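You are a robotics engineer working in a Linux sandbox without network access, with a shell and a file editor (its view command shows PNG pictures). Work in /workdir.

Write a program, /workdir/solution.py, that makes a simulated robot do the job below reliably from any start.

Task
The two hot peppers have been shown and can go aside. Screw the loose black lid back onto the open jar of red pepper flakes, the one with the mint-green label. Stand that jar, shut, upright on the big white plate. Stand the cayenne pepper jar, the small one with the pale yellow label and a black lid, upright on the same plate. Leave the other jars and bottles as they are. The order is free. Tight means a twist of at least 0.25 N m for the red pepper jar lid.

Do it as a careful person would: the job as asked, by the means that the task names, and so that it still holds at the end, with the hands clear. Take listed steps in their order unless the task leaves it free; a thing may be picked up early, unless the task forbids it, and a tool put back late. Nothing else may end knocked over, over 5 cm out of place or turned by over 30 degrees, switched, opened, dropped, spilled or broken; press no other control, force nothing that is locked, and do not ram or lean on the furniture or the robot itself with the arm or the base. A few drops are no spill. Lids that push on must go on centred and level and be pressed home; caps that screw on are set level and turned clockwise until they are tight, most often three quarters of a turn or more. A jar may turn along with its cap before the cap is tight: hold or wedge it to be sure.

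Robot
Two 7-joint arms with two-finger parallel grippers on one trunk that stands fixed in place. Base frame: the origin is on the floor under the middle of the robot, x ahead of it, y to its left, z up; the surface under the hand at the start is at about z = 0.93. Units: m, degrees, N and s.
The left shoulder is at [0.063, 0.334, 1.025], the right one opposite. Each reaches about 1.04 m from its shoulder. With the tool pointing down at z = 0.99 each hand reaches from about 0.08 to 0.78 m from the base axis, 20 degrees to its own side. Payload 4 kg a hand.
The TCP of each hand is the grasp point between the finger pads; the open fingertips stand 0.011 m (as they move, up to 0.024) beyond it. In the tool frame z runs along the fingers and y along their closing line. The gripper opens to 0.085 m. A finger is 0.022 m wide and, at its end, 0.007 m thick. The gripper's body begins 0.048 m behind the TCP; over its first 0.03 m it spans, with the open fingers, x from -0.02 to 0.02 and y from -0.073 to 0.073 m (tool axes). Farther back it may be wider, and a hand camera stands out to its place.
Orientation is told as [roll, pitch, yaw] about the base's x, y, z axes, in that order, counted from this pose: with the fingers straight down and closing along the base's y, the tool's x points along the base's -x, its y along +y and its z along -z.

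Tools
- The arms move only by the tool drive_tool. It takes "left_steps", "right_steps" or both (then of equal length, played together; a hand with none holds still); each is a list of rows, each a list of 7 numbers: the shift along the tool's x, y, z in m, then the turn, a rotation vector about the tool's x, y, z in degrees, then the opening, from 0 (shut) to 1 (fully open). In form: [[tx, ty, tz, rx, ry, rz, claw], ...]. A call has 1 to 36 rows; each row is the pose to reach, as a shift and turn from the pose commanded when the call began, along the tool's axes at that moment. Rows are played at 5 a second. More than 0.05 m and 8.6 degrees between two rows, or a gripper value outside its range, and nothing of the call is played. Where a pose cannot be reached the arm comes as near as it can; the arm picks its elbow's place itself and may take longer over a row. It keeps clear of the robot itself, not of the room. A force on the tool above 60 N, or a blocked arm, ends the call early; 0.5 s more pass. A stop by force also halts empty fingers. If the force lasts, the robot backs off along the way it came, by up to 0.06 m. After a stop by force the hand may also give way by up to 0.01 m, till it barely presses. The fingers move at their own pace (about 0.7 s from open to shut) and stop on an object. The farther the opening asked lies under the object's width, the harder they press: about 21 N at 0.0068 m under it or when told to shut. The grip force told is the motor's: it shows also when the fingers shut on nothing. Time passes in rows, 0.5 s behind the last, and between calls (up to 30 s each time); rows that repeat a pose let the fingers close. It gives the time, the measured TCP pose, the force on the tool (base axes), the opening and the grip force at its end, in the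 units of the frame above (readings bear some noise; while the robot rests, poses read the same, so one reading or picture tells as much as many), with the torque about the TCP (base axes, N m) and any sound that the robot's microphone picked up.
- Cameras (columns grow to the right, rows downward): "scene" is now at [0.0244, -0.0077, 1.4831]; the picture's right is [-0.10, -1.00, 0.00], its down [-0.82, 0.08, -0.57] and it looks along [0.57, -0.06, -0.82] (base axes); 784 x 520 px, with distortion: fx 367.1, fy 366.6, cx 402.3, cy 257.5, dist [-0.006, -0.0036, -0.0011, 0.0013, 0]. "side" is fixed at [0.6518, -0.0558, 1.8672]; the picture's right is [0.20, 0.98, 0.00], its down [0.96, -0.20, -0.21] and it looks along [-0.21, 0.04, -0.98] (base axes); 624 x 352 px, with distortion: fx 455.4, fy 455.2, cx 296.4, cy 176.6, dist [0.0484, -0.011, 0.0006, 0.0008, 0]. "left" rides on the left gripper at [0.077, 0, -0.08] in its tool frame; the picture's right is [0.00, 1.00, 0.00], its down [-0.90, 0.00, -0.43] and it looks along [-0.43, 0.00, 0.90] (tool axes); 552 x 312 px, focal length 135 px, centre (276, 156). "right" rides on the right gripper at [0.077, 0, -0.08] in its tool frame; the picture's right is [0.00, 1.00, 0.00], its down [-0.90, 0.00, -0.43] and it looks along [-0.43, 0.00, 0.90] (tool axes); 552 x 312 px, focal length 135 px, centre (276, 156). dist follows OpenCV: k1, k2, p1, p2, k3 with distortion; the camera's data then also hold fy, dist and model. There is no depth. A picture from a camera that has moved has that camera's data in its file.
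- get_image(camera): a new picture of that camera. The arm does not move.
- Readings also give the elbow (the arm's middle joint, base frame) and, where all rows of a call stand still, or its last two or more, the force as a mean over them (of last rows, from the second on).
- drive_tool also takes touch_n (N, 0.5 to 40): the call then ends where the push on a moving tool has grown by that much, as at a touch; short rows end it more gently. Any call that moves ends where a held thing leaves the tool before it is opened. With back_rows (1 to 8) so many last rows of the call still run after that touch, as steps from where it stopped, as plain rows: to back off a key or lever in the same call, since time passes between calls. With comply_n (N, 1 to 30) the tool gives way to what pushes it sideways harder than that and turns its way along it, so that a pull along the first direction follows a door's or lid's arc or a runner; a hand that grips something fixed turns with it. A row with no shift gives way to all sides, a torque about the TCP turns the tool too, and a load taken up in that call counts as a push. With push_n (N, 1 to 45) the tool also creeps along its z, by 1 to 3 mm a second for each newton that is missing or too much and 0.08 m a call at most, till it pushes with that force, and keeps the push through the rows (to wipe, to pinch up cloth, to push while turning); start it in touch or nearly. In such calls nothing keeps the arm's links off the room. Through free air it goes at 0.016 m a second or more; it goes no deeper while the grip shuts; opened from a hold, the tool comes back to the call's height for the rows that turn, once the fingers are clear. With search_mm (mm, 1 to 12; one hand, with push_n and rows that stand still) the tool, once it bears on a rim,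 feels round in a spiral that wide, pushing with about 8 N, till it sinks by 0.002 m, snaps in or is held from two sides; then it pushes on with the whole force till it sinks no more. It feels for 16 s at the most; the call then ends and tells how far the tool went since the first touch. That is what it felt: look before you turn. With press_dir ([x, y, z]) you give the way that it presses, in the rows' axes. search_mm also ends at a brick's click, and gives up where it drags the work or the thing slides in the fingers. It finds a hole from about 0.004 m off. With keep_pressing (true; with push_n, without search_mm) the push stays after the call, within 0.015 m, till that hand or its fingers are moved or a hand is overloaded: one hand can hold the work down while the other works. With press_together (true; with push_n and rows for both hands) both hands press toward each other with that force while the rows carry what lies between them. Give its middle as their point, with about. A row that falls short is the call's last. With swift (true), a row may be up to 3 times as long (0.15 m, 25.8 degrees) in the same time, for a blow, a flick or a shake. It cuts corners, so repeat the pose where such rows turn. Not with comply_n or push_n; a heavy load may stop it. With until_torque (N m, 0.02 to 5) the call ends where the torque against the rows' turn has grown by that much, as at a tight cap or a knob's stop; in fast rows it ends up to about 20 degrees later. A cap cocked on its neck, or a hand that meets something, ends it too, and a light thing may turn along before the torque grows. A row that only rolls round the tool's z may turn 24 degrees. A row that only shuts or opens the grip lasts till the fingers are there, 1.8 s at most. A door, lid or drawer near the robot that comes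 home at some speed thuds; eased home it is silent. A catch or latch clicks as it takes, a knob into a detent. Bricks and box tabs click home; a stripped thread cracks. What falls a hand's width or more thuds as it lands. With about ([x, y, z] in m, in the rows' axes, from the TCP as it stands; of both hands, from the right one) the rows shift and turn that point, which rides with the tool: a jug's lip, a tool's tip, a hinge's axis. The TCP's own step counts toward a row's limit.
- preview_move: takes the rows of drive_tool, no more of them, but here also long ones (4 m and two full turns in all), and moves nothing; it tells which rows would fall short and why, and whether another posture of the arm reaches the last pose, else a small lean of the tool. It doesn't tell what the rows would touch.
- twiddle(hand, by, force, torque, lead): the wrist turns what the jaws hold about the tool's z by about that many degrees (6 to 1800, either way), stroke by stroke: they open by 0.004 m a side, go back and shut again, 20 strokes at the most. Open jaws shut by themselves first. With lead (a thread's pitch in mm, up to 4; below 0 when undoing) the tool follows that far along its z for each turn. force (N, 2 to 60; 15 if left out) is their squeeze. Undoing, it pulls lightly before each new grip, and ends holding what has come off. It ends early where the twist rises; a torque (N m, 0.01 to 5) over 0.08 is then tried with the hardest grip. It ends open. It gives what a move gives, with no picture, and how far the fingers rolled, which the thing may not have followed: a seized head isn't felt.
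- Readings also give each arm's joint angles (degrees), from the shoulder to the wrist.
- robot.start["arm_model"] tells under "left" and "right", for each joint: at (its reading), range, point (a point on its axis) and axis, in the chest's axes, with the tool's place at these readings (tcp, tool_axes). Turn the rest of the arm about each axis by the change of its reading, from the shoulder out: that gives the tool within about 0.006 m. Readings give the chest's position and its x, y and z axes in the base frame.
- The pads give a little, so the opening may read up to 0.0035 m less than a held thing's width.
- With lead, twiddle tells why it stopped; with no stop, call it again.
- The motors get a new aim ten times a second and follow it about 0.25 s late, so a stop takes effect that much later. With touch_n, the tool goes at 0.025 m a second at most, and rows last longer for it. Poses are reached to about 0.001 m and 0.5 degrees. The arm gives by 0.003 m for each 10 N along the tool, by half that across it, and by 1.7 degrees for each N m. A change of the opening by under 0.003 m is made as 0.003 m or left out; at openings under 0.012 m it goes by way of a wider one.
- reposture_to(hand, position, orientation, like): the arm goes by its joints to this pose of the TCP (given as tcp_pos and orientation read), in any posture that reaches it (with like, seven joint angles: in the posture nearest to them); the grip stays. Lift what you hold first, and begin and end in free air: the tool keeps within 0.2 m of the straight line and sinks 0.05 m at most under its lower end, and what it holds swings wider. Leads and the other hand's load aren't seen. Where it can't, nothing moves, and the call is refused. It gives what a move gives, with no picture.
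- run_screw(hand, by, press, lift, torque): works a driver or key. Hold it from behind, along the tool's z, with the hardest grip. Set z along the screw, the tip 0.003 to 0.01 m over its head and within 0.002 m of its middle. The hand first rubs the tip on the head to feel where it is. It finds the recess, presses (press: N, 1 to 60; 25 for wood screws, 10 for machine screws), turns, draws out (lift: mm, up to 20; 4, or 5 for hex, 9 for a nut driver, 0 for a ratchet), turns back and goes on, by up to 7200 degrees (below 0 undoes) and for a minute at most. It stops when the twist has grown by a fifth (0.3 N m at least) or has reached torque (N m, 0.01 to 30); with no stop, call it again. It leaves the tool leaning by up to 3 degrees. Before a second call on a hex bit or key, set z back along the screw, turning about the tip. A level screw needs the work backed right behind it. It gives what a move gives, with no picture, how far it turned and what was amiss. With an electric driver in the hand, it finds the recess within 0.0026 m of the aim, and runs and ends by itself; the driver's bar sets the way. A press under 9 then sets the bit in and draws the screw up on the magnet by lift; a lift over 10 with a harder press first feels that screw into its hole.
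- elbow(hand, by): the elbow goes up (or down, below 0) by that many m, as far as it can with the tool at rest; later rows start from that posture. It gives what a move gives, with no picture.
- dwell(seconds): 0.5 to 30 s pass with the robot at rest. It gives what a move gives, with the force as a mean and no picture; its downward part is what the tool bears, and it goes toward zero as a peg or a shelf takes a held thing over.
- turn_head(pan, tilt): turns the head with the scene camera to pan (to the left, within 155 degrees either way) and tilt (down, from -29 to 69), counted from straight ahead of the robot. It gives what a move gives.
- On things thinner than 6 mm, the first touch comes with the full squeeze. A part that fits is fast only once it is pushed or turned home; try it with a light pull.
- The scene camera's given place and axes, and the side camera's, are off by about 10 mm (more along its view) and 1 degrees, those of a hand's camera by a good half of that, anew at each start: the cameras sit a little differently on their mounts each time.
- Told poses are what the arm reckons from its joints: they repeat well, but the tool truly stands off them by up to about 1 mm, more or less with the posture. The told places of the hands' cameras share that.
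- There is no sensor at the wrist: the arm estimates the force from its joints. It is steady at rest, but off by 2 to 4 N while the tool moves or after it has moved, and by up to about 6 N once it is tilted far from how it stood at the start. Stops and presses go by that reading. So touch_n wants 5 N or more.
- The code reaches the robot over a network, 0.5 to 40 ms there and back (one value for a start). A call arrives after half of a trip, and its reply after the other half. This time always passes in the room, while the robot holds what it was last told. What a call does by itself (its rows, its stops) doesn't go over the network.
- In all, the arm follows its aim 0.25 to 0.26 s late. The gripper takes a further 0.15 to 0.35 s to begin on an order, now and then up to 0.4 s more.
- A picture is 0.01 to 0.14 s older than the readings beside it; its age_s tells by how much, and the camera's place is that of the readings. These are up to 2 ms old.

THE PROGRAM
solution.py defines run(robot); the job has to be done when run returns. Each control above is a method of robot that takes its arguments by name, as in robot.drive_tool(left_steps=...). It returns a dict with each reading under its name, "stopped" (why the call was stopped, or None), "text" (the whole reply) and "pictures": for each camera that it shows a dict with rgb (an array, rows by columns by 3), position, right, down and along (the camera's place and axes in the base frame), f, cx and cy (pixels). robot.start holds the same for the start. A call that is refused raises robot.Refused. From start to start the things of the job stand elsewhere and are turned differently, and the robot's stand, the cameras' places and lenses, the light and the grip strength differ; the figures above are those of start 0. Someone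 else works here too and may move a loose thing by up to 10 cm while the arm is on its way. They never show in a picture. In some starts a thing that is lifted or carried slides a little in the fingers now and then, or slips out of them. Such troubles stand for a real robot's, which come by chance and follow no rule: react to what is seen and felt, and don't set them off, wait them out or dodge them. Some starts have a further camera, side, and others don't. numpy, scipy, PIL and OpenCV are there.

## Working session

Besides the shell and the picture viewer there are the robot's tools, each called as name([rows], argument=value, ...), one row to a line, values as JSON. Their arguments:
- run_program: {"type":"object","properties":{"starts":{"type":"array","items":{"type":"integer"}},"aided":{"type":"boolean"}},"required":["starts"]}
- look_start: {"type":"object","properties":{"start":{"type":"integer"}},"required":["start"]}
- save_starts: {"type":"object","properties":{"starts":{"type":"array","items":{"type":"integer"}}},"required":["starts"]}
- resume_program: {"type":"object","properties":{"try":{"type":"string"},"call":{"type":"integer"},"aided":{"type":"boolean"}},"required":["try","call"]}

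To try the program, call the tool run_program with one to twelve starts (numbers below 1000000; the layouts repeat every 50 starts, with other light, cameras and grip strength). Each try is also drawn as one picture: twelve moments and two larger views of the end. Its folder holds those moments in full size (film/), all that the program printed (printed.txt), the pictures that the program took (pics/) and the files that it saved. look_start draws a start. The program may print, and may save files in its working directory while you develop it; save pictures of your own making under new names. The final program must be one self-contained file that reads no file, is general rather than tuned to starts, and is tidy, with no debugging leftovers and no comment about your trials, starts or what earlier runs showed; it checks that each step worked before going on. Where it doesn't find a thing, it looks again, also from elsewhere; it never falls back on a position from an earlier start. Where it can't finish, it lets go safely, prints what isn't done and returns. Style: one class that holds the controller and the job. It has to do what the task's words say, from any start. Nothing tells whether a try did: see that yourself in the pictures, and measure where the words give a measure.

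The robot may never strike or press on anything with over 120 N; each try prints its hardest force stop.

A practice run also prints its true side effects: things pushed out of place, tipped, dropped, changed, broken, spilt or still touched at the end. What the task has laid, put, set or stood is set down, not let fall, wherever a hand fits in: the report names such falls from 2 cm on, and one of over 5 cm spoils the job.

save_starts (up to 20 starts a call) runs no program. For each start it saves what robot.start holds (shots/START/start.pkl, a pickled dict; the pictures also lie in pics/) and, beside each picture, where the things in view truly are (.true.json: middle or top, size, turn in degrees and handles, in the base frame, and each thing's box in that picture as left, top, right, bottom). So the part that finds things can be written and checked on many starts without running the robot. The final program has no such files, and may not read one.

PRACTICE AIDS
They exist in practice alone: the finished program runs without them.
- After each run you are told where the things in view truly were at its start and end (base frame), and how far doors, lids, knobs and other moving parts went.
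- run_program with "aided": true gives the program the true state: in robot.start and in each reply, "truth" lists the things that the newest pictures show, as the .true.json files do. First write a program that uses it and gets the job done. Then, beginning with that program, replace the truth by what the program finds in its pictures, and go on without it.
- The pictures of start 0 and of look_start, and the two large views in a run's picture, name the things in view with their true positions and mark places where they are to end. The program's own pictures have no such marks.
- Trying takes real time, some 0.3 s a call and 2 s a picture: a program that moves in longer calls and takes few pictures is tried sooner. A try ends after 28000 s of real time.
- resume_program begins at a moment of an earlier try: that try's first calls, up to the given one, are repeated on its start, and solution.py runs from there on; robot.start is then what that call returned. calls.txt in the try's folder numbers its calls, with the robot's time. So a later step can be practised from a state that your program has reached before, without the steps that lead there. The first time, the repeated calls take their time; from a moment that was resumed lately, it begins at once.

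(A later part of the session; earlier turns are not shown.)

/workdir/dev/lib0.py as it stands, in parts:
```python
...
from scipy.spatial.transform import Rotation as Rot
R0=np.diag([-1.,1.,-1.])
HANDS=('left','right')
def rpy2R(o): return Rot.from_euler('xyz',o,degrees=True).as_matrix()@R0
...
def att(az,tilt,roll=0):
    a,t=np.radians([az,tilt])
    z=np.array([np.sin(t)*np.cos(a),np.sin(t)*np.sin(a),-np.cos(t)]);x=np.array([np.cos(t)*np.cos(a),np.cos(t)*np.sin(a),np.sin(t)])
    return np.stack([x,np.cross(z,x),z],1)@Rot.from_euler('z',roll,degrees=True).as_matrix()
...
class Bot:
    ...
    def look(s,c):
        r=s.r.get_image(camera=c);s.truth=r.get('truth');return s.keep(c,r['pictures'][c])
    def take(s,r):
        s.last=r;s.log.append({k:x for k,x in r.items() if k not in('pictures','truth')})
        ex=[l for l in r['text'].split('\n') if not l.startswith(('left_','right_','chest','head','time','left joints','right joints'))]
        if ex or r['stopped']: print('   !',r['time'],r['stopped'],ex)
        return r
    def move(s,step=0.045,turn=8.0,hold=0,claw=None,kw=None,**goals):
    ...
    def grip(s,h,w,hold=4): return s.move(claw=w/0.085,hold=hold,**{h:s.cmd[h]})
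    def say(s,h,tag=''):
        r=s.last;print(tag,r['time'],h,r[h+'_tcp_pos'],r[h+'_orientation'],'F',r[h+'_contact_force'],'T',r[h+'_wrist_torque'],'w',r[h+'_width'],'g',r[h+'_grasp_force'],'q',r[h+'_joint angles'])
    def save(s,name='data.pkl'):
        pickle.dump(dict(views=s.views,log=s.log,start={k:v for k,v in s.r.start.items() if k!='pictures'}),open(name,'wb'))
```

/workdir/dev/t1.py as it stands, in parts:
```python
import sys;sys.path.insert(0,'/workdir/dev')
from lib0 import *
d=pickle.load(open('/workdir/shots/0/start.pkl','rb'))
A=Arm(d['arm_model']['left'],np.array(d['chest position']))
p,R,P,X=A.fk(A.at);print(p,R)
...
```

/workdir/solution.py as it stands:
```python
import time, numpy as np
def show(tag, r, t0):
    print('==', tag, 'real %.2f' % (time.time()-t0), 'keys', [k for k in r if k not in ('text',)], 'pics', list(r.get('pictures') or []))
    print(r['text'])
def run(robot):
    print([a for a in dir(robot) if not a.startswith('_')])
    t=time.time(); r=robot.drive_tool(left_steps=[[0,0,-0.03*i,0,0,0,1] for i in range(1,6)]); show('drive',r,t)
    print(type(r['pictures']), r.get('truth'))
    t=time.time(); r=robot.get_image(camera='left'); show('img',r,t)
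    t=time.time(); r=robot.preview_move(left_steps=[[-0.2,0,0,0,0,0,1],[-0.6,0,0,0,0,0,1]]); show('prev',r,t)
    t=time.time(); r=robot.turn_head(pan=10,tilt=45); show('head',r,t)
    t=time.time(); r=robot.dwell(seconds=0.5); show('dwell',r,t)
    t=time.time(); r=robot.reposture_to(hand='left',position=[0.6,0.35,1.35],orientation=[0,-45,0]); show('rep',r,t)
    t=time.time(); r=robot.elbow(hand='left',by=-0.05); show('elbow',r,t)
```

```bash
cd /workdir && cat > dev/e1.py <<'E'
def run(robot):
    b=Bot(robot)
    b.move(**{h:(np.r_[b.cmd[h][0][:2],max(1.245,b.cmd[h][0][2])],b.cmd[h][1]) for h in HANDS})
    for h in HANDS: b.say(h,'up')
    S={'left':1,'right':-1}
    g={}
    for h in HANDS:
        p=b.cmd[h][0];e=np.array([0.42,S[h]*0.5,1.33])
        g[h]=[(np.r_[p[:2],1.28],att(0,15,150)),(p*0.4+e*0.6+[0,0,0.02],att(0,25,80)),(e,att(S[h]*10,30,0))]
    b.move(**g)
    for h in HANDS: b.say(h,'park')
    b.take(robot.turn_head(pan=0,tilt=42)); b.look('scene')
    for h in HANDS:
        s=S[h];home=b.cmd[h]
        b.look(h)
        for x,y,t,roll in [(0.62,0.5,35,0),(0.82,0.42,50,0),(0.86,0.22,55,0),(0.84,0.02,58,0),(0.64,0.04,40,0),(0.66,0.27,35,30),(0.44,0.02,30,-40),(0.42,0.25,25,40)]:
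            p=np.array([x,s*y,1.32]);az=np.degrees(np.arctan2(p[1]-s*0.334,p[0]-0.063))
            b.move(**{h:(p,att(az,t,roll*s))});b.say(h);b.look(h)
        b.move(**{h:home})
    b.look('scene')
    b.save()
E
cat dev/lib0.py dev/e1.py > solution.py
```

```text
(no output)
```

run_program(starts=[0,9,18,33])

```text
start 0: the program ran to its end; ended at 36 s after 41 calls; force stops 0; side effects: none; picture: runs/005_start0/film.png
truly, at the start (base frame, m): red pepper jar middle [0.693, -0.058, 0.982], turned 84.0 degrees; dinner plate middle [0.433, -0.205, 0.942], turned -175.0 degrees; cayenne pepper jar middle [0.571, 0.178, 0.982], turned 154.0 degrees; cayenne pepper jar lid middle [0.571, 0.178, 1.029], turned 154.0 degrees; red pepper jar lid middle [0.6, 0.08, 0.938], turned -90.0 degrees; seasoned salt jar cap middle [0.707, -0.215, 0.998], turned -88.0 degrees
truly, at the end (base frame, m): red pepper jar middle [0.693, -0.058, 0.982], turned 84.0 degrees; dinner plate middle [0.433, -0.205, 0.942], turned -175.0 degrees; cayenne pepper jar middle [0.571, 0.178, 0.982], turned 154.0 degrees; cayenne pepper jar lid middle [0.571, 0.178, 1.029], turned 154.0 degrees; red pepper jar lid middle [0.6, 0.08, 0.938], turned -90.0 degrees
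ght [0.3595, -0.2296, 1.2904] [-16.1, -9.7, 55.9] F [-2.3, -0.6, 1.2] T [0.03, -0.01, 0.05] w 0.0853 g 0.0 q [127.6, -25.9, 47.7, 71.7, 43.2, 117.0, 175.4]
   ! 30.4 None ['right hand out of reach, approached as far as the arm can: row 1 (row 1: joint 6, 7 at its end (1 is at the shoulder); short by 0.03 m and 7.0 degrees)']
 30.4 right [0.3606, -0.2299, 1.2904] [-16.4, -9.3, 56.5] F [-2.4, -0.5, 0.8] T [0.22, 0.1, 0.1] w 0.0853 g 0.0 q [128.0, -25.8, 48.1, 71.6, 43.4, 117.2, 176.2]
   ! 31.2 None ['right hand out of reach, approached as far as the arm can: row 1 (row 1: joint 6, 7 at its end (1 is at the shoulder); short by 0.027 m and 7.0 degrees)']
 31.2 right [0.3625, -0.2301, 1.2893] [-16.8, -9.6, 57.1] F [-3.3, -1.2, 0.5] T [0.12, -0.17, 0.14] w 0.0853 g 0.3 q [129.1, -26.8, 47.4, 72.2, 44.7, 117.5, 175.5]
   ! 31.9 None ['right hand out of reach, approached as far as the arm can: row 1 (row 1: joint 6, 7 at its end (1 is at the shoulder); short by 0.025 m and 7.0 degrees)']
 31.9 right [0.3646, -0.2285, 1.2881] [-17.2, -9.5, 57.5] F [-2.5, -1.4, 0.7] T [0.34, -0.09, -0.01] w 0.0853 g 0.1 q [129.4, -26.7, 47.8, 72.5, 45.0, 117.1, 175.8]
   ! 32.7 None ['right hand out of reach, approached as far as the arm can: row 1 (row 1: joint 6, 7 at its end (1 is at the shoulder); short by 0.016 m and 7.0 degrees)']
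 32.7 right [0.3662, -0.2271, 1.2865] [-17.5, -9.6, 58.4] F [-1.6, -2.7, 0.6] T [0.46, 0.0, 0.07] w 0.0853 g 0.1 q [130.7, -27.5, 47.4, 73.1, 46.1, 117.3, 175.4]
   ! 33.4 None ['right hand out of reach, approached as far as the arm can: row 1 (row 1: joint 6, 7 at its end (1 is at the shoulder); short by 0.015 m and 8.0 degrees)']
 33.4 right [0.3661, -0.2269, 1.2867] [-17.5, -9.6, 58.4] F [-1.7, -2.7, 0.5] T [0.45, -0.03, 0.07] w 0.0853 g 0.0 q [130.7, -27.5, 47.3, 73.0, 46.1, 117.3, 175.4]
   ! 34.2 None ['right hand out of reach, approached as far as the arm can: row 1 (row 1: joint 6, 7 at its end (1 is at the shoulder); short by 0.012 m and 7.0 degrees)']
 34.2 right [0.3666, -0.2246, 1.2854] [-18.2, -9.4, 59.5] F [-1.7, -2.5, 1.1] T [0.34, 0.05, 0.1] w 0.0853 g 0.1 q [131.8, -27.9, 47.0, 73.6, 47.0, 117.5, 175.4]
   ! 34.9 None ['right hand out of reach, approached as far as the arm can: row 1 (row 1: joint 6, 7 at its end (1 is at the shoulder); short by 0.004 m and 8.0 degrees)']
 34.9 right [0.3666, -0.2246, 1.2844] [-18.2, -9.4, 60.0] F [-1.8, -1.5, 1.5] T [0.14, 0.05, 0.03] w 0.0853 g 0.1 q [131.7, -28.2, 46.7, 73.9, 47.1, 117.4, 175.6]

start 9: the program ran to its end; ended at 36 s after 41 calls; force stops 0; side effects: none; picture: runs/005_start9/film.png
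truly, at the start (base frame, m): red pepper jar middle [0.322, 0.037, 0.982], turned 110.0 degrees; dinner plate middle [0.862, 0.11, 0.942], turned -7.0 degrees; cayenne pepper jar middle [0.538, 0.076, 0.982], turned 148.0 degrees; avocado oil bottle cap middle [0.369, -0.14, 1.196], turned 78.0 degrees; olive oil bottle cap middle [0.322, -0.211, 1.189], turned 92.0 degrees; sea salt canister lid middle [0.312, -0.041, 1.136], turned 93.0 degrees; oregano jar lid middle [0.428, 0.167, 1.027], turned 104.0 degrees; pepper grinder cap middle [0.392, 0.216, 1.037], turned 90.0 degrees; balsamic vinegar bottle cap middle [0.464, 0.054, 1.187], turned 87.0 degrees; grinder head middle [0.392, 0.216, 1.022], turned to -0.0 degrees (shut 0.0, open 360.0); dijon mustard bottle cap middle [0.522, 0.215, 1.045], turned 91.0 degrees; cajun seasoning jar lid middle [0.522, 0.15, 1.027], turned 90.0 degrees; avocado oil bottle middle [0.369, -0.14, 1.067], turned 78.0 degrees; white wine vinegar bottle cap middle [0.459, -0.009, 1.188], turned 95.0 degrees; stone ground mustard bottle cap middle [0.523, 0.29, 1.086], turned 88.0 degrees; balsamic vinegar bottle middle [0.464, 0.054, 1.062], turned 87.0 degrees
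truly, at the end (base frame, m): red pepper jar middle [0.322, 0.037, 0.982], turned 110.0 degrees; dinner plate middle [0.862, 0.11, 0.942], turned -7.0 degrees; cayenne pepper jar middle [0.538, 0.076, 0.982], turned 148.0 degrees; olive oil bottle cap middle [0.322, -0.211, 1.189], turned 92.0 degrees; avocado oil bottle cap middle [0.369, -0.141, 1.196], turned 78.0 degrees; stone ground mustard bottle cap middle [0.523, 0.29, 1.086], turned 88.0 degrees; balsamic vinegar bottle cap middle [0.464, 0.054, 1.187], turned 87.0 degrees; sea salt canister lid middle [0.312, -0.041, 1.136], turned 93.0 degrees; white wine vinegar bottle cap middle [0.459, -0.009, 1.188], turned 95.0 degrees; turmeric jar lid middle [0.412, 0.321, 1.042], turned 58.0 degrees; olive oil bottle middle [0.322, -0.211, 1.063], turned 92.0 degrees; pepper grinder cap middle [0.392, 0.216, 1.037], turned 90.0 degrees; avocado oil bottle middle [0.369, -0.141, 1.067], turned 78.0 degrees; dijon mustard bottle cap middle [0.522, 0.215, 1.045], turned 91.0 degrees; garlic powder jar lid middle [0.337, 0.26, 1.032], turned 86.0 degrees; grinder head middle [0.392, 0.216, 1.022], turned to -0.0 degrees (shut 0.0, open 360.0)
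truly, parts that move: grinder head turns from 0 (shut) to 360 (open) degrees: -0 at the start, -0 to -0 on the way, -0 at the end
right [0.3708, -0.208, 1.2915] [-16.7, -9.3, 57.3] F [0.1, 1.0, 0.5] T [-0.23, 0.14, 0.03] w 0.0852 g 0.1 q [-37.0, 25.5, -120.9, 67.0, 47.3, 117.2, 175.4]
   ! 30.5 None ['right hand out of reach, approached as far as the arm can: row 1 (row 1: joint 6, 7 at its end (1 is at the shoulder); short by 0.03 m and 7.0 degrees)']
 30.5 right [0.3716, -0.2087, 1.2907] [-16.7, -9.3, 57.8] F [-0.8, 2.1, 0.4] T [-0.3, 0.04, -0.11] w 0.0852 g 0.2 q [-37.1, 25.8, -121.3, 67.3, 47.4, 117.2, 175.8]
   ! 31.2 None ['right hand out of reach, approached as far as the arm can: row 1 (row 1: joint 6, 7 at its end (1 is at the shoulder); short by 0.027 m and 7.0 degrees)']
 31.2 right [0.3733, -0.208, 1.2893] [-17.0, -9.4, 58.2] F [0.2, 0.3, 0.5] T [-0.13, 0.27, 0.1] w 0.0852 g 0.2 q [-36.3, 26.5, -121.8, 67.7, 48.4, 117.4, 175.3]
   ! 32.0 None ['right hand out of reach, approached as far as the arm can: row 1 (row 1: joint 6, 7 at its end (1 is at the shoulder); short by 0.026 m and 7.0 degrees)']
 32.0 right [0.3751, -0.2067, 1.2894] [-17.4, -9.3, 58.8] F [0.3, -1.2, 1.6] T [0.02, 0.38, 0.11] w 0.0852 g 0.1 q [-35.9, 26.5, -121.6, 67.7, 48.8, 117.3, 175.9]
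   ! 32.7 None ['right hand out of reach, approached as far as the arm can: row 1 (row 1: joint 6, 7 at its end (1 is at the shoulder); short by 0.016 m and 7.0 degrees)']
 32.7 right [0.375, -0.2057, 1.2884] [-17.4, -9.3, 58.8] F [0.8, -1.2, 0.7] T [0.09, 0.41, -0.03] w 0.0852 g 0.1 q [-35.8, 26.5, -121.4, 67.9, 48.7, 117.1, 175.7]
   ! 33.5 None ['right hand out of reach, approached as far as the arm can: row 1 (row 1: joint 6, 7 at its end (1 is at the shoulder); short by 0.014 m and 8.0 degrees)']
 33.5 right [0.3762, -0.2061, 1.2873] [-17.8, -9.5, 59.3] F [-0.4, -0.9, 1.2] T [0.19, 0.13, 0.02] w 0.0852 g 0.0 q [-35.4, 27.3, -122.6, 68.6, 49.8, 117.3, 175.1]
   ! 34.2 None ['right hand out of reach, approached as far as the arm can: row 1 (row 1: joint 6, 7 at its end (1 is at the shoulder); short by 0.012 m and 7.0 degrees)']
 34.2 right [0.376, -0.2037, 1.2861] [-18.5, -9.3, 60.5] F [0.8, 0.0, 1.7] T [-0.04, 0.37, 0.06] w 0.0852 g 0.1 q [-35.2, 27.2, -122.8, 69.2, 50.2, 117.0, 175.6]
   ! 35.0 None ['right hand out of reach, approached as far as the arm can: row 1 (row 1: joint 6, 7 at its end (1 is at the shoulder); short by 0.004 m and 7.0 degrees)']
 35.0 right [0.3761, -0.2038, 1.2862] [-18.5, -9.3, 60.5] F [0.8, -0.1, 1.8] T [-0.05, 0.38, 0.07] w 0.0852 g 0.1 q [-35.2, 27.2, -122.8, 69.2, 50.2, 117.0, 175.6]

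start 18: the program ran to its end; ended at 33 s after 41 calls; force stops 0; side effects: none; picture: runs/005_start18/film.png
truly, at the start (base frame, m): red pepper jar middle [0.953, 0.029, 0.982], turned 126.0 degrees; dinner plate middle [0.452, -0.196, 0.942], turned 46.0 degrees; cayenne pepper jar middle [0.752, 0.178, 0.982], turned 178.0 degrees; red pepper jar lid middle [0.6, 0.18, 0.938], turned -90.0 degrees; cayenne pepper jar lid middle [0.752, 0.178, 1.029], turned 178.0 degrees; seasoned salt jar cap middle [0.707, -0.115, 0.998], turned -88.0 degrees; seasoned salt jar middle [0.707, -0.115, 0.965], turned -88.0 degrees; stone ground mustard bottle cap middle [0.776, -0.19, 1.086], turned -92.0 degrees; dijon mustard bottle cap middle [0.778, -0.116, 1.045], turned -89.0 degrees; butter block middle [0.801, 0.259, 0.986], turned -91.0 degrees; cajun seasoning jar lid middle [0.778, -0.051, 1.027], turned -90.0 degrees; butter block middle [0.799, 0.258, 0.949], turned -89.0 degrees; stone ground mustard bottle middle [0.776, -0.19, 1.011], turned -92.0 degrees; dijon mustard bottle middle [0.778, -0.116, 0.991], turned -89.0 degrees
truly, at the end (base frame, m): red pepper jar middle [0.953, 0.029, 0.982], turned 126.0 degrees; dinner plate middle [0.452, -0.196, 0.942], turned 46.0 degrees; cayenne pepper jar middle [0.752, 0.178, 0.982], turned 178.0 degrees; red pepper jar lid middle [0.6, 0.18, 0.938], turned -90.0 degrees; seasoned salt jar cap middle [0.707, -0.115, 0.998], turned -88.0 degrees; stone ground mustard bottle cap middle [0.776, -0.19, 1.086], turned -92.0 degrees
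truly, parts that move: grinder head turns from 0 (shut) to 360 (open) degrees: -0 at the start, -0 to -0 on the way, -0 at the end
44, 1.2916] [-16.8, -9.2, 57.9] F [0.5, -0.1, 0.5] T [0.07, -0.09, -0.05] w 0.0851 g 0.0 q [-32.5, 25.2, -117.6, 65.6, 47.9, 117.2, 175.4]
   ! 28.1 None ['right hand out of reach, approached as far as the arm can: row 1 (row 1: joint 6, 7 at its end (1 is at the shoulder); short by 0.032 m and 8.0 degrees)']
 28.1 right [0.3764, -0.1956, 1.2914] [-16.9, -9.3, 58.4] F [-1.5, 1.1, 0.7] T [-0.09, -0.3, -0.14] w 0.0851 g 0.1 q [-32.9, 25.5, -118.2, 65.8, 48.1, 117.2, 175.8]
   ! 28.8 None ['right hand out of reach, approached as far as the arm can: row 1 (row 1: joint 6, 7 at its end (1 is at the shoulder); short by 0.027 m and 7.0 degrees)']
 28.8 right [0.3785, -0.1944, 1.2896] [-17.4, -9.2, 58.6] F [-1.6, 0.9, 0.3] T [-0.06, -0.34, -0.09] w 0.0851 g 0.2 q [-31.9, 26.1, -118.4, 66.3, 49.2, 117.3, 175.2]
   ! 29.5 None ['right hand out of reach, approached as far as the arm can: row 1 (row 1: joint 6, 7 at its end (1 is at the shoulder); short by 0.025 m and 7.0 degrees)']
 29.5 right [0.38, -0.1937, 1.2889] [-17.8, -9.4, 59.1] F [-1.0, -0.5, 0.0] T [0.08, -0.25, -0.01] w 0.0851 g 0.1 q [-32.1, 26.2, -118.8, 66.8, 49.6, 116.9, 175.4]
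   ! 30.2 None ['right hand out of reach, approached as far as the arm can: row 1 (row 1: joint 6, 7 at its end (1 is at the shoulder); short by 0.015 m and 7.0 degrees)']
 30.2 right [0.3803, -0.1929, 1.289] [-18.0, -9.0, 59.7] F [-1.9, 0.2, 0.3] T [-0.02, -0.42, -0.13] w 0.0851 g 0.0 q [-31.5, 26.1, -118.3, 66.6, 49.8, 117.1, 176.0]
   ! 30.9 None ['right hand out of reach, approached as far as the arm can: row 1 (row 1: joint 6, 7 at its end (1 is at the shoulder); short by 0.014 m and 7.0 degrees)']
 30.9 right [0.3816, -0.193, 1.2878] [-18.0, -9.0, 59.7] F [-0.9, 0.9, -0.5] T [-0.15, -0.25, -0.09] w 0.0851 g 0.1 q [-30.7, 26.8, -118.8, 66.8, 50.6, 117.6, 175.3]
   ! 31.6 None ['right hand out of reach, approached as far as the arm can: row 1 (row 1: joint 6, 7 at its end (1 is at the shoulder); short by 0.011 m and 7.0 degrees)']
 31.6 right [0.3815, -0.191, 1.2868] [-18.5, -9.2, 60.8] F [-1.3, 0.1, 0.7] T [-0.06, -0.27, -0.05] w 0.0851 g 0.0 q [-31.0, 27.0, -119.6, 67.6, 50.9, 117.1, 175.6]
   ! 32.3 None ['right hand out of reach, approached as far as the arm can: row 1 (row 1: joint 6, 7 at its end (1 is at the shoulder); short by 0.004 m and 7.0 degrees)']
 32.3 right [0.3816, -0.1911, 1.2858] [-18.5, -9.3, 61.3] F [-2.4, -0.2, 0.6] T [-0.02, -0.4, -0.04] w 0.0851 g 0.0 q [-31.3, 27.2, -120.1, 67.9, 51.0, 116.9, 175.8]

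start 33: the program ran to its end; ended at 37 s after 41 calls; force stops 0; side effects: none; picture: runs/005_start33/film.png
truly, at the start (base frame, m): red pepper jar middle [0.696, 0.04, 0.982], turned -91.0 degrees; dinner plate middle [0.471, -0.119, 0.942], turned 4.0 degrees; cayenne pepper jar middle [0.77, 0.0, 0.982], turned -104.0 degrees; red pepper jar lid middle [0.65, 0.13, 0.938], turned -90.0 degrees; seasoned salt jar cap middle [0.757, -0.165, 0.998], turned -88.0 degrees; cayenne pepper jar lid middle [0.77, 0.0, 1.029], turned -104.0 degrees
truly, at the end (base frame, m): red pepper jar middle [0.696, 0.04, 0.982], turned -91.0 degrees; dinner plate middle [0.471, -0.119, 0.942], turned 4.0 degrees; cayenne pepper jar middle [0.77, 0.0, 0.982], turned -104.0 degrees
 1.2927] [-16.5, -9.4, 57.5] F [-2.1, -1.0, -0.5] T [0.11, -0.33, 0.18] w 0.0853 g 0.1 q [-33.8, 25.3, -118.6, 65.7, 47.5, 117.3, 175.3]
   ! 32.0 None ['right hand out of reach, approached as far as the arm can: row 1 (row 1: joint 6, 7 at its end (1 is at the shoulder); short by 0.03 m and 7.0 degrees)']
 32.0 right [0.3751, -0.1983, 1.2916] [-16.7, -9.0, 58.0] F [-1.5, -1.4, -0.6] T [0.16, -0.23, 0.12] w 0.0853 g 0.1 q [-33.4, 25.4, -118.1, 65.8, 47.8, 117.4, 175.9]
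   ! 32.7 None ['right hand out of reach, approached as far as the arm can: row 1 (row 1: joint 6, 7 at its end (1 is at the shoulder); short by 0.027 m and 7.0 degrees)']
 32.7 right [0.3766, -0.1976, 1.2897] [-17.2, -9.3, 58.6] F [-1.5, -1.3, -0.4] T [0.18, -0.32, 0.12] w 0.0853 g 0.0 q [-33.2, 26.1, -119.3, 66.6, 48.8, 117.3, 175.4]
   ! 33.5 None ['right hand out of reach, approached as far as the arm can: row 1 (row 1: joint 6, 7 at its end (1 is at the shoulder); short by 0.026 m and 7.0 degrees)']
 33.5 right [0.3787, -0.1961, 1.2898] [-17.6, -9.2, 59.0] F [-1.0, -2.1, -0.3] T [0.28, -0.23, 0.21] w 0.0853 g 0.3 q [-32.7, 26.0, -118.8, 66.6, 49.2, 117.1, 175.8]
   ! 34.2 None ['right hand out of reach, approached as far as the arm can: row 1 (row 1: joint 6, 7 at its end (1 is at the shoulder); short by 0.015 m and 7.0 degrees)']
 34.2 right [0.3793, -0.1963, 1.2888] [-17.6, -9.1, 59.5] F [-0.6, -2.0, -0.3] T [0.32, -0.16, 0.1] w 0.0853 g 0.0 q [-32.2, 26.6, -119.4, 66.8, 49.8, 117.4, 175.7]
   ! 34.9 None ['right hand out of reach, approached as far as the arm can: row 1 (row 1: joint 6, 7 at its end (1 is at the shoulder); short by 0.014 m and 7.0 degrees)']
 34.9 right [0.3794, -0.1963, 1.2878] [-17.7, -9.2, 59.5] F [-0.7, -1.5, -0.2] T [0.27, -0.16, 0.05] w 0.0853 g 0.0 q [-32.4, 26.7, -119.5, 67.1, 49.8, 117.2, 175.5]
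   ! 35.7 None ['right hand out of reach, approached as far as the arm can: row 1 (row 1: joint 6, 7 at its end (1 is at the shoulder); short by 0.011 m and 7.0 degrees)']
 35.7 right [0.3793, -0.1945, 1.2866] [-18.3, -9.0, 60.6] F [-0.7, -2.3, -0.7] T [0.38, -0.16, 0.17] w 0.0853 g 0.1 q [-31.5, 27.2, -120.3, 67.8, 50.9, 117.5, 175.4]
   ! 36.4 None ['right hand out of reach, approached as far as the arm can: row 1 (row 1: joint 6, 7 at its end (1 is at the shoulder); short by 0.004 m and 7.0 degrees)']
 36.4 right [0.3794, -0.1945, 1.2867] [-18.8, -9.3, 61.2] F [-1.3, -2.4, -0.7] T [0.31, -0.25, 0.2] w 0.0853 g 0.1 q [-32.1, 27.3, -121.1, 68.3, 51.2, 117.2, 175.6]
```

```bash
cd /workdir; ls runs; cat runs/*_start9/printed.txt | cut -c1-220
```

```text
004_start0
005_start0
005_start18
005_start33
005_start9
up 1.7 left [0.4257, 0.173, 1.2453] [0.0, -0.1, 0.1] F [-0.5, 0.9, -1.9] T [-0.04, -0.13, 0.11] w 0.0852 g 0.1 q [5.8, 17.1, -29.3, 51.1, 9.0, 113.6, 149.6]
up 1.7 right [0.3556, -0.1231, 1.2451] [0.0, 0.0, 0.0] F [1.0, 0.1, -1.0] T [-0.09, 0.44, -0.05] w 0.0852 g 0.0 q [33.3, 9.4, -2.0, 59.3, 0.3, 111.4, 144.9]
   ! 6.7 None ['right hand out of reach, approached as far as the arm can: row 9 (row 9: joint 6, 7 at its end (1 is at the shoulder); short by 0.017 m and 5.0 degrees)']
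park 6.7 left [0.4248, 0.2603, 1.2959] [-18.2, -8.0, 62.0] F [0.2, -1.7, -1.9] T [0.36, -0.29, -0.02] w 0.0852 g 0.0 q [-3.8, -1.4, -15.8, 64.6, 2.0, 97.2, 107.9]
park 6.7 right [0.3701, -0.2073, 1.2921] [-16.8, -9.3, 57.4] F [0.4, 1.3, 1.4] T [-0.28, 0.32, -0.03] w 0.0852 g 0.0 q [-37.0, 25.4, -121.0, 66.9, 47.2, 117.3, 175.5]
 11.9 left [0.6191, 0.5002, 1.3194] [-0.1, 34.7, -163.3] F [-0.6, 0.6, -0.5] T [0.15, -0.15, 0.14] w 0.0852 g 0.1 q [-13.6, 18.1, 6.6, 43.6, -3.4, 83.7, 1.8]
 13.4 left [0.8194, 0.42, 1.3188] [-0.4, 49.7, -173.7] F [-0.4, -0.7, -1.2] T [0.04, -0.15, 0.07] w 0.0852 g 0.1 q [-6.0, 38.2, 4.2, 20.4, -3.7, 71.8, 1.1]
 15.0 left [0.8594, 0.2209, 1.3177] [-0.7, 54.6, 171.7] F [-0.3, 0.7, -1.9] T [-0.18, -0.64, -0.15] w 0.0852 g 0.0 q [8.2, 42.7, 2.7, 16.0, -2.2, 66.6, 0.6]
 17.1 left [0.84, 0.0205, 1.3166] [-0.1, 58.0, 158.2] F [-0.9, 0.4, -1.0] T [-0.28, -0.21, -0.04] w 0.0852 g 0.1 q [21.6, 50.7, 3.2, 2.1, -3.3, 69.2, 0.2]
 18.9 left [0.6399, 0.0402, 1.3179] [0.1, 39.9, 153.2] F [1.4, 1.6, -0.8] T [-0.27, -0.13, -0.09] w 0.0852 g 0.0 q [26.7, 24.1, 1.2, 38.1, -1.3, 78.0, 0.9]
 20.7 left [0.6594, 0.2704, 1.3189] [-19.2, 29.6, 138.6] F [0.2, 0.4, -3.2] T [-0.07, -0.51, -0.1] w 0.0852 g 0.1 q [6.3, 21.2, 2.1, 39.0, -1.7, 84.9, 31.4]
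 23.6 left [0.4414, 0.02, 1.3194] [20.2, 22.1, -175.7] F [0.9, -1.5, -2.6] T [0.14, -0.15, 0.14] w 0.0852 g 0.0 q [36.1, 8.4, -3.3, 53.6, 0.1, 88.4, -39.5]
 26.5 left [0.4204, 0.2487, 1.3196] [-16.3, 18.6, 124.3] F [-1.0, 0.4, -1.4] T [-0.03, -0.16, 0.12] w 0.0852 g 0.1 q [19.4, -4.5, 6.1, 64.6, 0.5, 95.4, 39.9]
   ! 29.8 None ['right hand out of reach, approached as far as the arm can: row 1 (row 1: joint 6, 7 at its end (1 is at the shoulder); short by 0.027 m and 8.0 degrees)']
 29.8 right [0.3708, -0.208, 1.2915] [-16.7, -9.3, 57.3] F [0.1, 1.0, 0.5] T [-0.23, 0.14, 0.03] w 0.0852 g 0.1 q [-37.0, 25.5, -120.9, 67.0, 47.3, 117.2, 175.4]
   ! 30.5 None ['right hand out of reach, approached as far as the arm can: row 1 (row 1: joint 6, 7 at its end (1 is at the shoulder); short by 0.03 m and 7.0 degrees)']
 30.5 right [0.3716, -0.2087, 1.2907] [-16.7, -9.3, 57.8] F [-0.8, 2.1, 0.4] T [-0.3, 0.04, -0.11] w 0.0852 g 0.2 q [-37.1, 25.8, -121.3, 67.3, 47.4, 117.2, 175.8]
   ! 31.2 None ['right hand out of reach, approached as far as the arm can: row 1 (row 1: joint 6, 7 at its end (1 is at the shoulder); short by 0.027 m and 7.0 degrees)']
 31.2 right [0.3733, -0.208, 1.2893] [-17.0, -9.4, 58.2] F [0.2, 0.3, 0.5] T [-0.13, 0.27, 0.1] w 0.0852 g 0.2 q [-36.3, 26.5, -121.8, 67.7, 48.4, 117.4, 175.3]
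   ! 32.0 None ['right hand out of reach, approached as far as the arm can: row 1 (row 1: joint 6, 7 at its end (1 is at the shoulder); short by 0.026 m and 7.0 degrees)']
 32.0 right [0.3751, -0.2067, 1.2894] [-17.4, -9.3, 58.8] F [0.3, -1.2, 1.6] T [0.02, 0.38, 0.11] w 0.0852 g 0.1 q [-35.9, 26.5, -121.6, 67.7, 48.8, 117.3, 175.9]
   ! 32.7 None ['right hand out of reach, approached as far as the arm can: row 1 (row 1: joint 6, 7 at its end (1 is at the shoulder); short by 0.016 m and 7.0 degrees)']
 32.7 right [0.375, -0.2057, 1.2884] [-17.4, -9.3, 58.8] F [0.8, -1.2, 0.7] T [0.09, 0.41, -0.03] w 0.0852 g 0.1 q [-35.8, 26.5, -121.4, 67.9, 48.7, 117.1, 175.7]
   ! 33.5 None ['right hand out of reach, approached as far as the arm can: row 1 (row 1: joint 6, 7 at its end (1 is at the shoulder); short by 0.014 m and 8.0 degrees)']
 33.5 right [0.3762, -0.2061, 1.2873] [-17.8, -9.5, 59.3] F [-0.4, -0.9, 1.2] T [0.19, 0.13, 0.02] w 0.0852 g 0.0 q [-35.4, 27.3, -122.6, 68.6, 49.8, 117.3, 175.1]
   ! 34.2 None ['right hand out of reach, approached as far as the arm can: row 1 (row 1: joint 6, 7 at its end (1 is at the shoulder); short by 0.012 m and 7.0 degrees)']
 34.2 right [0.376, -0.2037, 1.2861] [-18.5, -9.3, 60.5] F [0.8, 0.0, 1.7] T [-0.04, 0.37, 0.06] w 0.0852 g 0.1 q [-35.2, 27.2, -122.8, 69.2, 50.2, 117.0, 175.6]
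   ! 35.0 None ['right hand out of reach, approached as far as the arm can: row 1 (row 1: joint 6, 7 at its end (1 is at the shoulder); short by 0.004 m and 7.0 degrees)']
 35.0 right [0.3761, -0.2038, 1.2862] [-18.5, -9.3, 60.5] F [0.8, -0.1, 1.8] T [-0.05, 0.38, 0.07] w 0.0852 g 0.1 q [-35.2, 27.2, -122.8, 69.2, 50.2, 117.0, 175.6]
```

```bash
cd /workdir
sed -i "s/att(0,15,150)/att(0,15,150*S[h])/; s/att(0,25,80)/att(0,25,80*S[h])/" dev/e1.py
sed -i "s/^R0=np.diag/import builtins\n_LOG=None\ndef print(*a):\n    global _LOG\n    if _LOG is None: _LOG=open('log.txt','w')\n    builtins.print(*a,file=_LOG,flush=True)\nR0=np.diag/" dev/lib0.py
cat dev/lib0.py dev/e1.py > solution.py
```

```text
(no output)
```

run_program(starts=[0,9,18,33])

```text
start 0: the program ran to its end; ended at 48 s after 41 calls; force stops 0; side effects: none; picture: runs/006_start0/film.png
truly, at the start (base frame, m): red pepper jar middle [0.693, -0.058, 0.982], turned 84.0 degrees; dinner plate middle [0.433, -0.205, 0.942], turned -175.0 degrees; cayenne pepper jar middle [0.571, 0.178, 0.982], turned 154.0 degrees; cayenne pepper jar lid middle [0.571, 0.178, 1.029], turned 154.0 degrees; red pepper jar lid middle [0.6, 0.08, 0.938], turned -90.0 degrees; seasoned salt jar cap middle [0.707, -0.215, 0.998], turned -88.0 degrees
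truly, at the end (base frame, m): red pepper jar middle [0.693, -0.058, 0.982], turned 84.0 degrees; dinner plate middle [0.433, -0.205, 0.942], turned -175.0 degrees; cayenne pepper jar middle [0.571, 0.178, 0.982], turned 154.0 degrees
truly, parts that move: grinder head turns from 0 (shut) to 360 (open) degrees: -0 at the start, -0 to -0 on the way, -0 at the end

start 9: the program ran to its end; ended at 46 s after 41 calls; force stops 0; side effects: none; picture: runs/006_start9/film.png
truly, at the start (base frame, m): red pepper jar middle [0.322, 0.037, 0.982], turned 110.0 degrees; dinner plate middle [0.862, 0.11, 0.942], turned -7.0 degrees; cayenne pepper jar middle [0.538, 0.076, 0.982], turned 148.0 degrees; avocado oil bottle cap middle [0.369, -0.14, 1.196], turned 78.0 degrees; olive oil bottle cap middle [0.322, -0.211, 1.189], turned 92.0 degrees; sea salt canister lid middle [0.312, -0.041, 1.136], turned 93.0 degrees; oregano jar lid middle [0.428, 0.167, 1.027], turned 104.0 degrees; pepper grinder cap middle [0.392, 0.216, 1.037], turned 90.0 degrees; balsamic vinegar bottle cap middle [0.464, 0.054, 1.187], turned 87.0 degrees; grinder head middle [0.392, 0.216, 1.022], turned to -0.0 degrees (shut 0.0, open 360.0); dijon mustard bottle cap middle [0.522, 0.215, 1.045], turned 91.0 degrees; cajun seasoning jar lid middle [0.522, 0.15, 1.027], turned 90.0 degrees; avocado oil bottle middle [0.369, -0.14, 1.067], turned 78.0 degrees; white wine vinegar bottle cap middle [0.459, -0.009, 1.188], turned 95.0 degrees; stone ground mustard bottle cap middle [0.523, 0.29, 1.086], turned 88.0 degrees; balsamic vinegar bottle middle [0.464, 0.054, 1.062], turned 87.0 degrees
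truly, at the end (base frame, m): red pepper jar middle [0.322, 0.037, 0.982], turned 110.0 degrees; dinner plate middle [0.862, 0.11, 0.942], turned -7.0 degrees; cayenne pepper jar middle [0.538, 0.076, 0.982], turned 148.0 degrees; olive oil bottle cap middle [0.322, -0.211, 1.189], turned 92.0 degrees; stone ground mustard bottle cap middle [0.523, 0.29, 1.086], turned 88.0 degrees; turmeric jar lid middle [0.412, 0.321, 1.042], turned 58.0 degrees; curry powder jar lid middle [0.515, 0.354, 1.036], turned 88.0 degrees; avocado oil bottle cap middle [0.369, -0.141, 1.196], turned 78.0 degrees; garlic powder jar lid middle [0.337, 0.26, 1.032], turned 86.0 degrees; turmeric jar middle [0.412, 0.321, 0.988], turned 58.0 degrees; curry powder jar middle [0.515, 0.354, 0.985], turned 88.0 degrees; stone ground mustard bottle middle [0.523, 0.29, 1.011], turned 88.0 degrees; pepper grinder cap middle [0.392, 0.216, 1.037], turned 90.0 degrees; dijon mustard bottle cap middle [0.522, 0.215, 1.045], turned 91.0 degrees; grinder head middle [0.392, 0.216, 1.022], turned to -0.0 degrees (shut 0.0, open 360.0); olive oil bottle middle [0.322, -0.211, 1.063], turned 92.0 degrees
truly, parts that move: grinder head turns from 0 (shut) to 360 (open) degrees: -0 at the start, -0 to -0 on the way, -0 at the end

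start 18: the program ran to its end; ended at 46 s after 41 calls; force stops 0; side effects: none; picture: runs/006_start18/film.png
truly, at the start (base frame, m): red pepper jar middle [0.953, 0.029, 0.982], turned 126.0 degrees; dinner plate middle [0.452, -0.196, 0.942], turned 46.0 degrees; cayenne pepper jar middle [0.752, 0.178, 0.982], turned 178.0 degrees; red pepper jar lid middle [0.6, 0.18, 0.938], turned -90.0 degrees; cayenne pepper jar lid middle [0.752, 0.178, 1.029], turned 178.0 degrees; seasoned salt jar cap middle [0.707, -0.115, 0.998], turned -88.0 degrees; seasoned salt jar middle [0.707, -0.115, 0.965], turned -88.0 degrees; stone ground mustard bottle cap middle [0.776, -0.19, 1.086], turned -92.0 degrees; dijon mustard bottle cap middle [0.778, -0.116, 1.045], turned -89.0 degrees; butter block middle [0.801, 0.259, 0.986], turned -91.0 degrees; cajun seasoning jar lid middle [0.778, -0.051, 1.027], turned -90.0 degrees; butter block middle [0.799, 0.258, 0.949], turned -89.0 degrees; stone ground mustard bottle middle [0.776, -0.19, 1.011], turned -92.0 degrees; dijon mustard bottle middle [0.778, -0.116, 0.991], turned -89.0 degrees
truly, at the end (base frame, m): red pepper jar middle [0.953, 0.029, 0.982], turned 126.0 degrees; dinner plate middle [0.452, -0.196, 0.942], turned 46.0 degrees; cayenne pepper jar middle [0.752, 0.178, 0.982], turned 178.0 degrees
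truly, parts that move: grinder head turns from 0 (shut) to 360 (open) degrees: -0 at the start, -0 to -0 on the way, -0 at the end

start 33: the program ran to its end; ended at 48 s after 41 calls; force stops 0; side effects: none; picture: runs/006_start33/film.png
truly, at the start (base frame, m): red pepper jar middle [0.696, 0.04, 0.982], turned -91.0 degrees; dinner plate middle [0.471, -0.119, 0.942], turned 4.0 degrees; cayenne pepper jar middle [0.77, 0.0, 0.982], turned -104.0 degrees; red pepper jar lid middle [0.65, 0.13, 0.938], turned -90.0 degrees; seasoned salt jar cap middle [0.757, -0.165, 0.998], turned -88.0 degrees; cayenne pepper jar lid middle [0.77, 0.0, 1.029], turned -104.0 degrees
truly, at the end (base frame, m): red pepper jar middle [0.696, 0.04, 0.982], turned -91.0 degrees; dinner plate middle [0.471, -0.119, 0.942], turned 4.0 degrees; cayenne pepper jar middle [0.77, 0.0, 0.982], turned -104.0 degrees
truly, parts that move: grinder head turns from 0 (shut) to 360 (open) degrees: -0 at the start, -0 to -0 on the way, -0 at the end
```

```bash
cd /workdir; ls runs runs/006_start0; grep -h '!' runs/006*/log.txt | cut -c1-220; python3 - <<'E'
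import pickle,cv2,numpy as np
d=pickle.load(open('/workdir/runs/006_start18/data.pkl','rb'))
V=[v for v in d['views'][4:] if v['cam'] in('left','right')]
ims=[v['rgb'][...,::-1] for v in V]
cv2.imwrite('/workdir/pics/v.png',np.vstack([np.hstack(ims[i:i+3]) for i in (0,3,6,12)]))
E
```

```text
runs:
004_start0
005_start0
005_start18
005_start33
005_start9
006_start0
006_start18
006_start33
006_start9

runs/006_start0:
calls.txt
data.pkl
film
film.png
log.txt
pics
printed.txt
solution.py
```

View /workdir/pics/v.png

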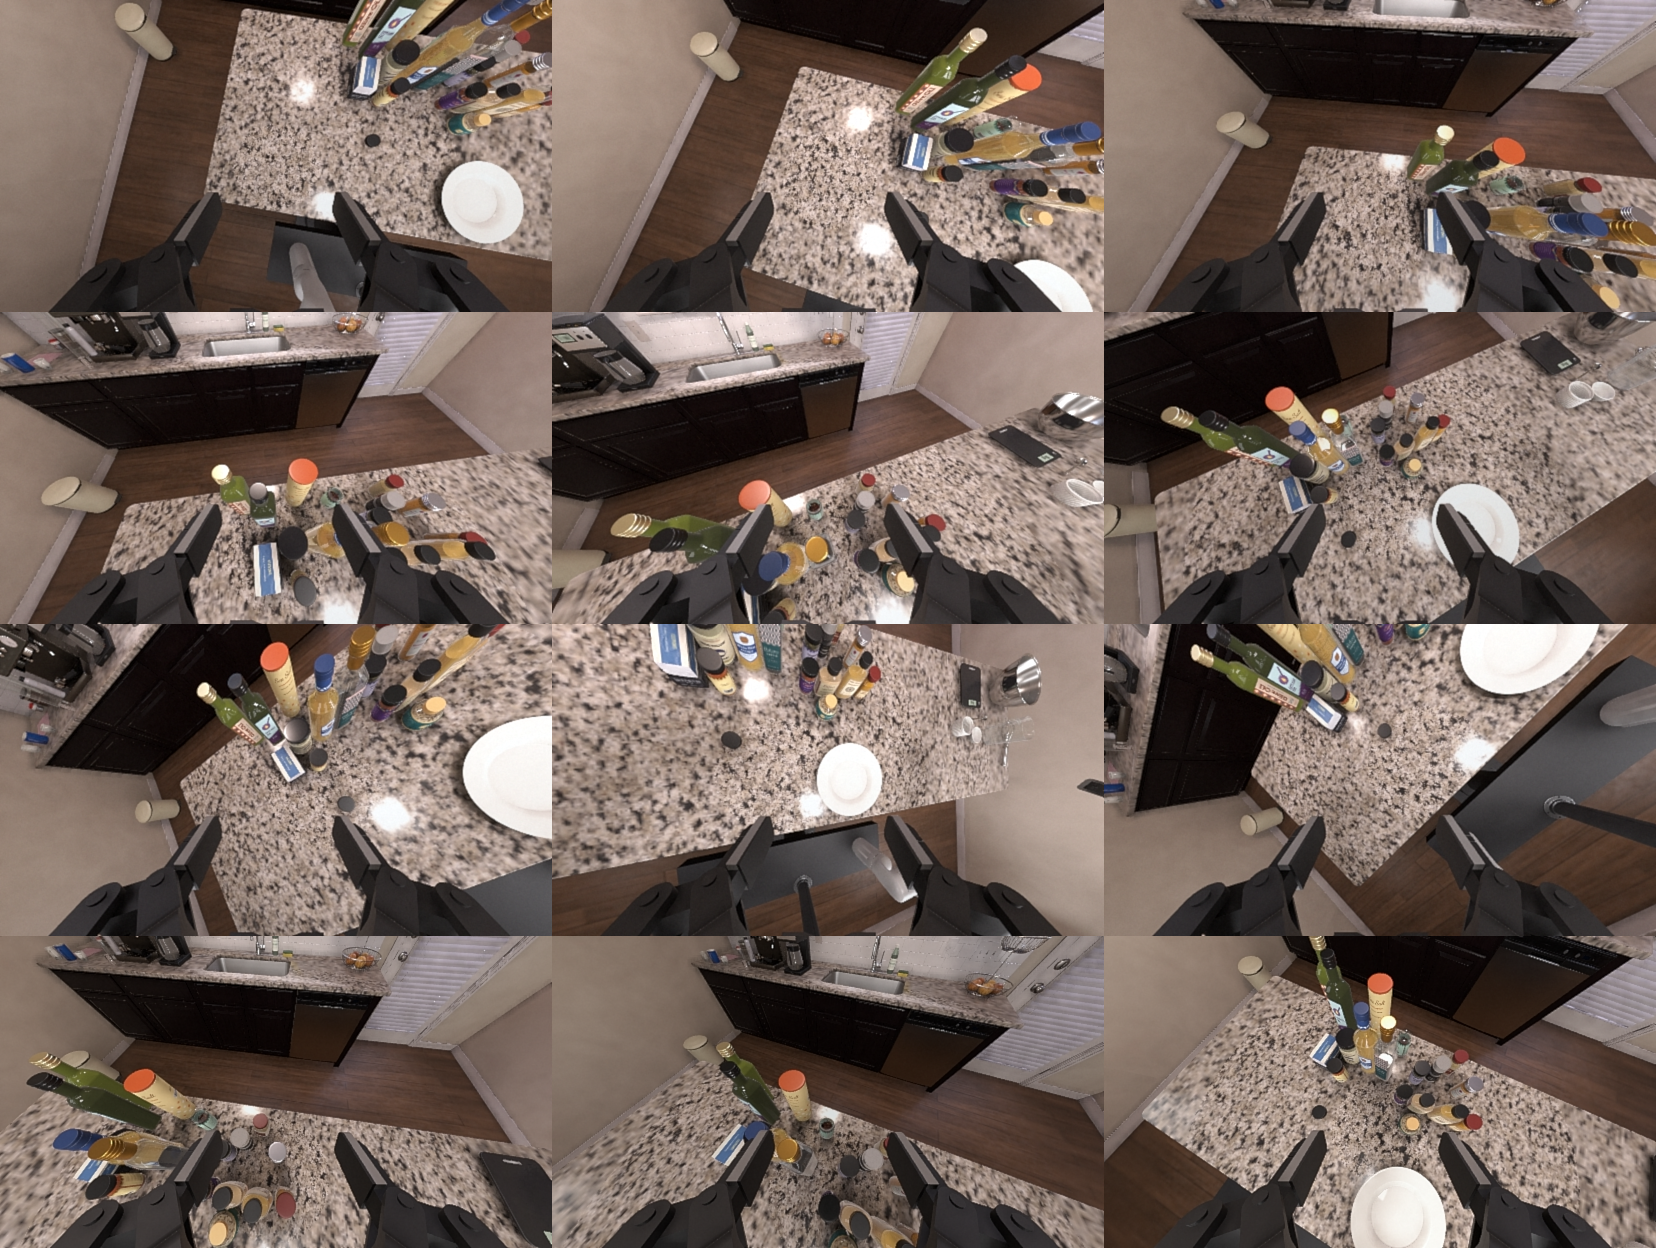

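```bash
cd /workdir && cat > dev/e2.py <<'E'
def run(robot):
    b=Bot(robot)
    b.move(right=(np.array([0.35,-0.45,1.2]),b.cmd['right'][1]))
    b.take(robot.turn_head(pan=0,tilt=20))
    p=np.array([0.45,0.0,1.17])
    b.move(left=(p,att(0,0,180)));b.look('scene')
    b.grip('left',0.048);b.look('scene');b.look('left');b.grip('left',0.085)
    b.move(left=(p,att(0,0,90)));b.look('scene')
    b.move(left=(p,att(0,0,0)));b.look('scene')
    b.save()
E
cat dev/lib0.py dev/e2.py > solution.py
```

```text
(no output)
```

run_program(starts=[8])

```text
start 8: the program ran to its end; ended at 17 s after 12 calls; force stops 0; side effects: none; picture: runs/007_start8/film.png
truly, at the start (base frame, m): red pepper jar middle [0.642, 0.069, 0.982], turned -164.0 degrees; dinner plate middle [0.416, -0.203, 0.942], turned 20.0 degrees; cayenne pepper jar middle [0.773, 0.336, 0.982], turned 175.0 degrees; seasoned salt jar cap middle [0.657, -0.165, 0.998], turned -88.0 degrees; seasoned salt jar middle [0.657, -0.165, 0.965], turned -88.0 degrees; dijon mustard bottle cap middle [0.728, -0.166, 1.045], turned -89.0 degrees; stone ground mustard bottle cap middle [0.726, -0.24, 1.086], turned -92.0 degrees; cajun seasoning jar lid middle [0.728, -0.101, 1.027], turned -90.0 degrees; dijon mustard bottle middle [0.728, -0.166, 0.991], turned -89.0 degrees; stone ground mustard bottle middle [0.726, -0.24, 1.011], turned -92.0 degrees; cajun seasoning jar middle [0.728, -0.101, 0.98], turned -90.0 degrees; red pepper jar lid middle [0.55, 0.13, 0.938], turned -90.0 degrees; curry powder jar lid middle [0.735, -0.305, 1.036], turned -92.0 degrees; curry powder jar middle [0.735, -0.305, 0.985], turned -92.0 degrees; balsamic vinegar bottle cap middle [0.786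, -0.005, 1.187], turned -93.0 degrees; balsamic vinegar bottle middle [0.786, -0.005, 1.062], turned -93.0 degrees
truly, at the end (base frame, m): red pepper jar middle [0.642, 0.069, 0.982], turned -164.0 degrees; dinner plate middle [0.416, -0.203, 0.942], turned 20.0 degrees; cayenne pepper jar middle [0.773, 0.336, 0.982], turned 175.0 degrees; red pepper jar lid middle [0.55, 0.13, 0.938], turned -90.0 degrees; seasoned salt jar cap middle [0.657, -0.165, 0.998], turned -88.0 degrees; cajun seasoning jar lid middle [0.728, -0.101, 1.027], turned -90.0 degrees; balsamic vinegar bottle cap middle [0.786, -0.005, 1.187], turned -93.0 degrees; seasoned salt jar middle [0.657, -0.165, 0.965], turned -88.0 degrees; dijon mustard bottle cap middle [0.728, -0.166, 1.045], turned -89.0 degrees; white wine vinegar bottle cap middle [0.791, 0.059, 1.188], turned -85.0 degrees; cajun seasoning jar middle [0.728, -0.101, 0.98], turned -90.0 degrees; balsamic vinegar bottle middle [0.786, -0.005, 1.062], turned -93.0 degrees; dijon mustard bottle middle [0.728, -0.166, 0.991], turned -89.0 degrees; stone ground mustard bottle cap middle [0.726, -0.24, 1.086], turned -92.0 degrees; white wine vinegar bottle middle [0.791, 0.059, 1.062], turned -85.0 degrees; tallow jar lid middle [0.797, 0.136, 1.045], turned -77.0 degrees
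```

```bash
cd /workdir; cat runs/007*/log.txt; cat > dev/geo.py <<'E'
import sys;sys.path.insert(0,'/workdir/dev')
from lib0 import *
def proj(v,P):
    d=P-v['position'];x=d@v['right'];y=d@v['down'];z=d@v['along'];x=x/z;y=y/z
    if 'dist' in v:
        k1,k2,p1,p2,k3=v['dist'];r=x*x+y*y;k=1+r*(k1+r*(k2+r*k3))
        x,y=x*k+2*p1*x*y+p2*(r+2*x*x),y*k+p1*(r+2*y*y)+2*p2*x*y
    return v['f']*x+v['cx'],v.get('fy',v['f'])*y+v['cy']
d=pickle.load(open('/workdir/runs/007_start8/data.pkl','rb'))
out=[]
for v,ax in zip([v for v in d['views'][4:] if v['cam']=='scene'],(1,1,0,1)):
    p=np.array(v['state']['left_tcp_pos']);R=rpy2R(v['state']['left_orientation'])
    a,z=np.meshgrid(np.arange(-0.12,0.12,0.0006),np.arange(-0.36,0.04,0.0006))
    P=p+a[...,None]*R[:,ax]+z[...,None]*R[:,2]
    u,w=proj(v,P);im=cv2.remap(v['rgb'][...,::-1],u.astype('f4'),w.astype('f4'),cv2.INTER_CUBIC)
    im=(255*(im/255.)**0.6).astype('u1').copy()
    for k in range(-12,13,2):
        x=int((k/100+0.12)/0.0006);cv2.line(im,(x,0),(x,999),(0,0,255) if k==0 else (0,200,0),1) if k%4==0 else None
    for k in range(-36,5,4):
        y=int((k/100+0.36)/0.0006);cv2.line(im,(0,y),(999,y),(0,0,255) if k==0 else (0,200,0),1);cv2.putText(im,str(k),(0,y),0,0.4,(0,255,255))
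    out.append(im)
cv2.imwrite('/workdir/pics/v.png',np.hstack(out))
E
python3 dev/geo.py
```

```text
cat: 'runs/007*/log.txt': No such file or directory
```

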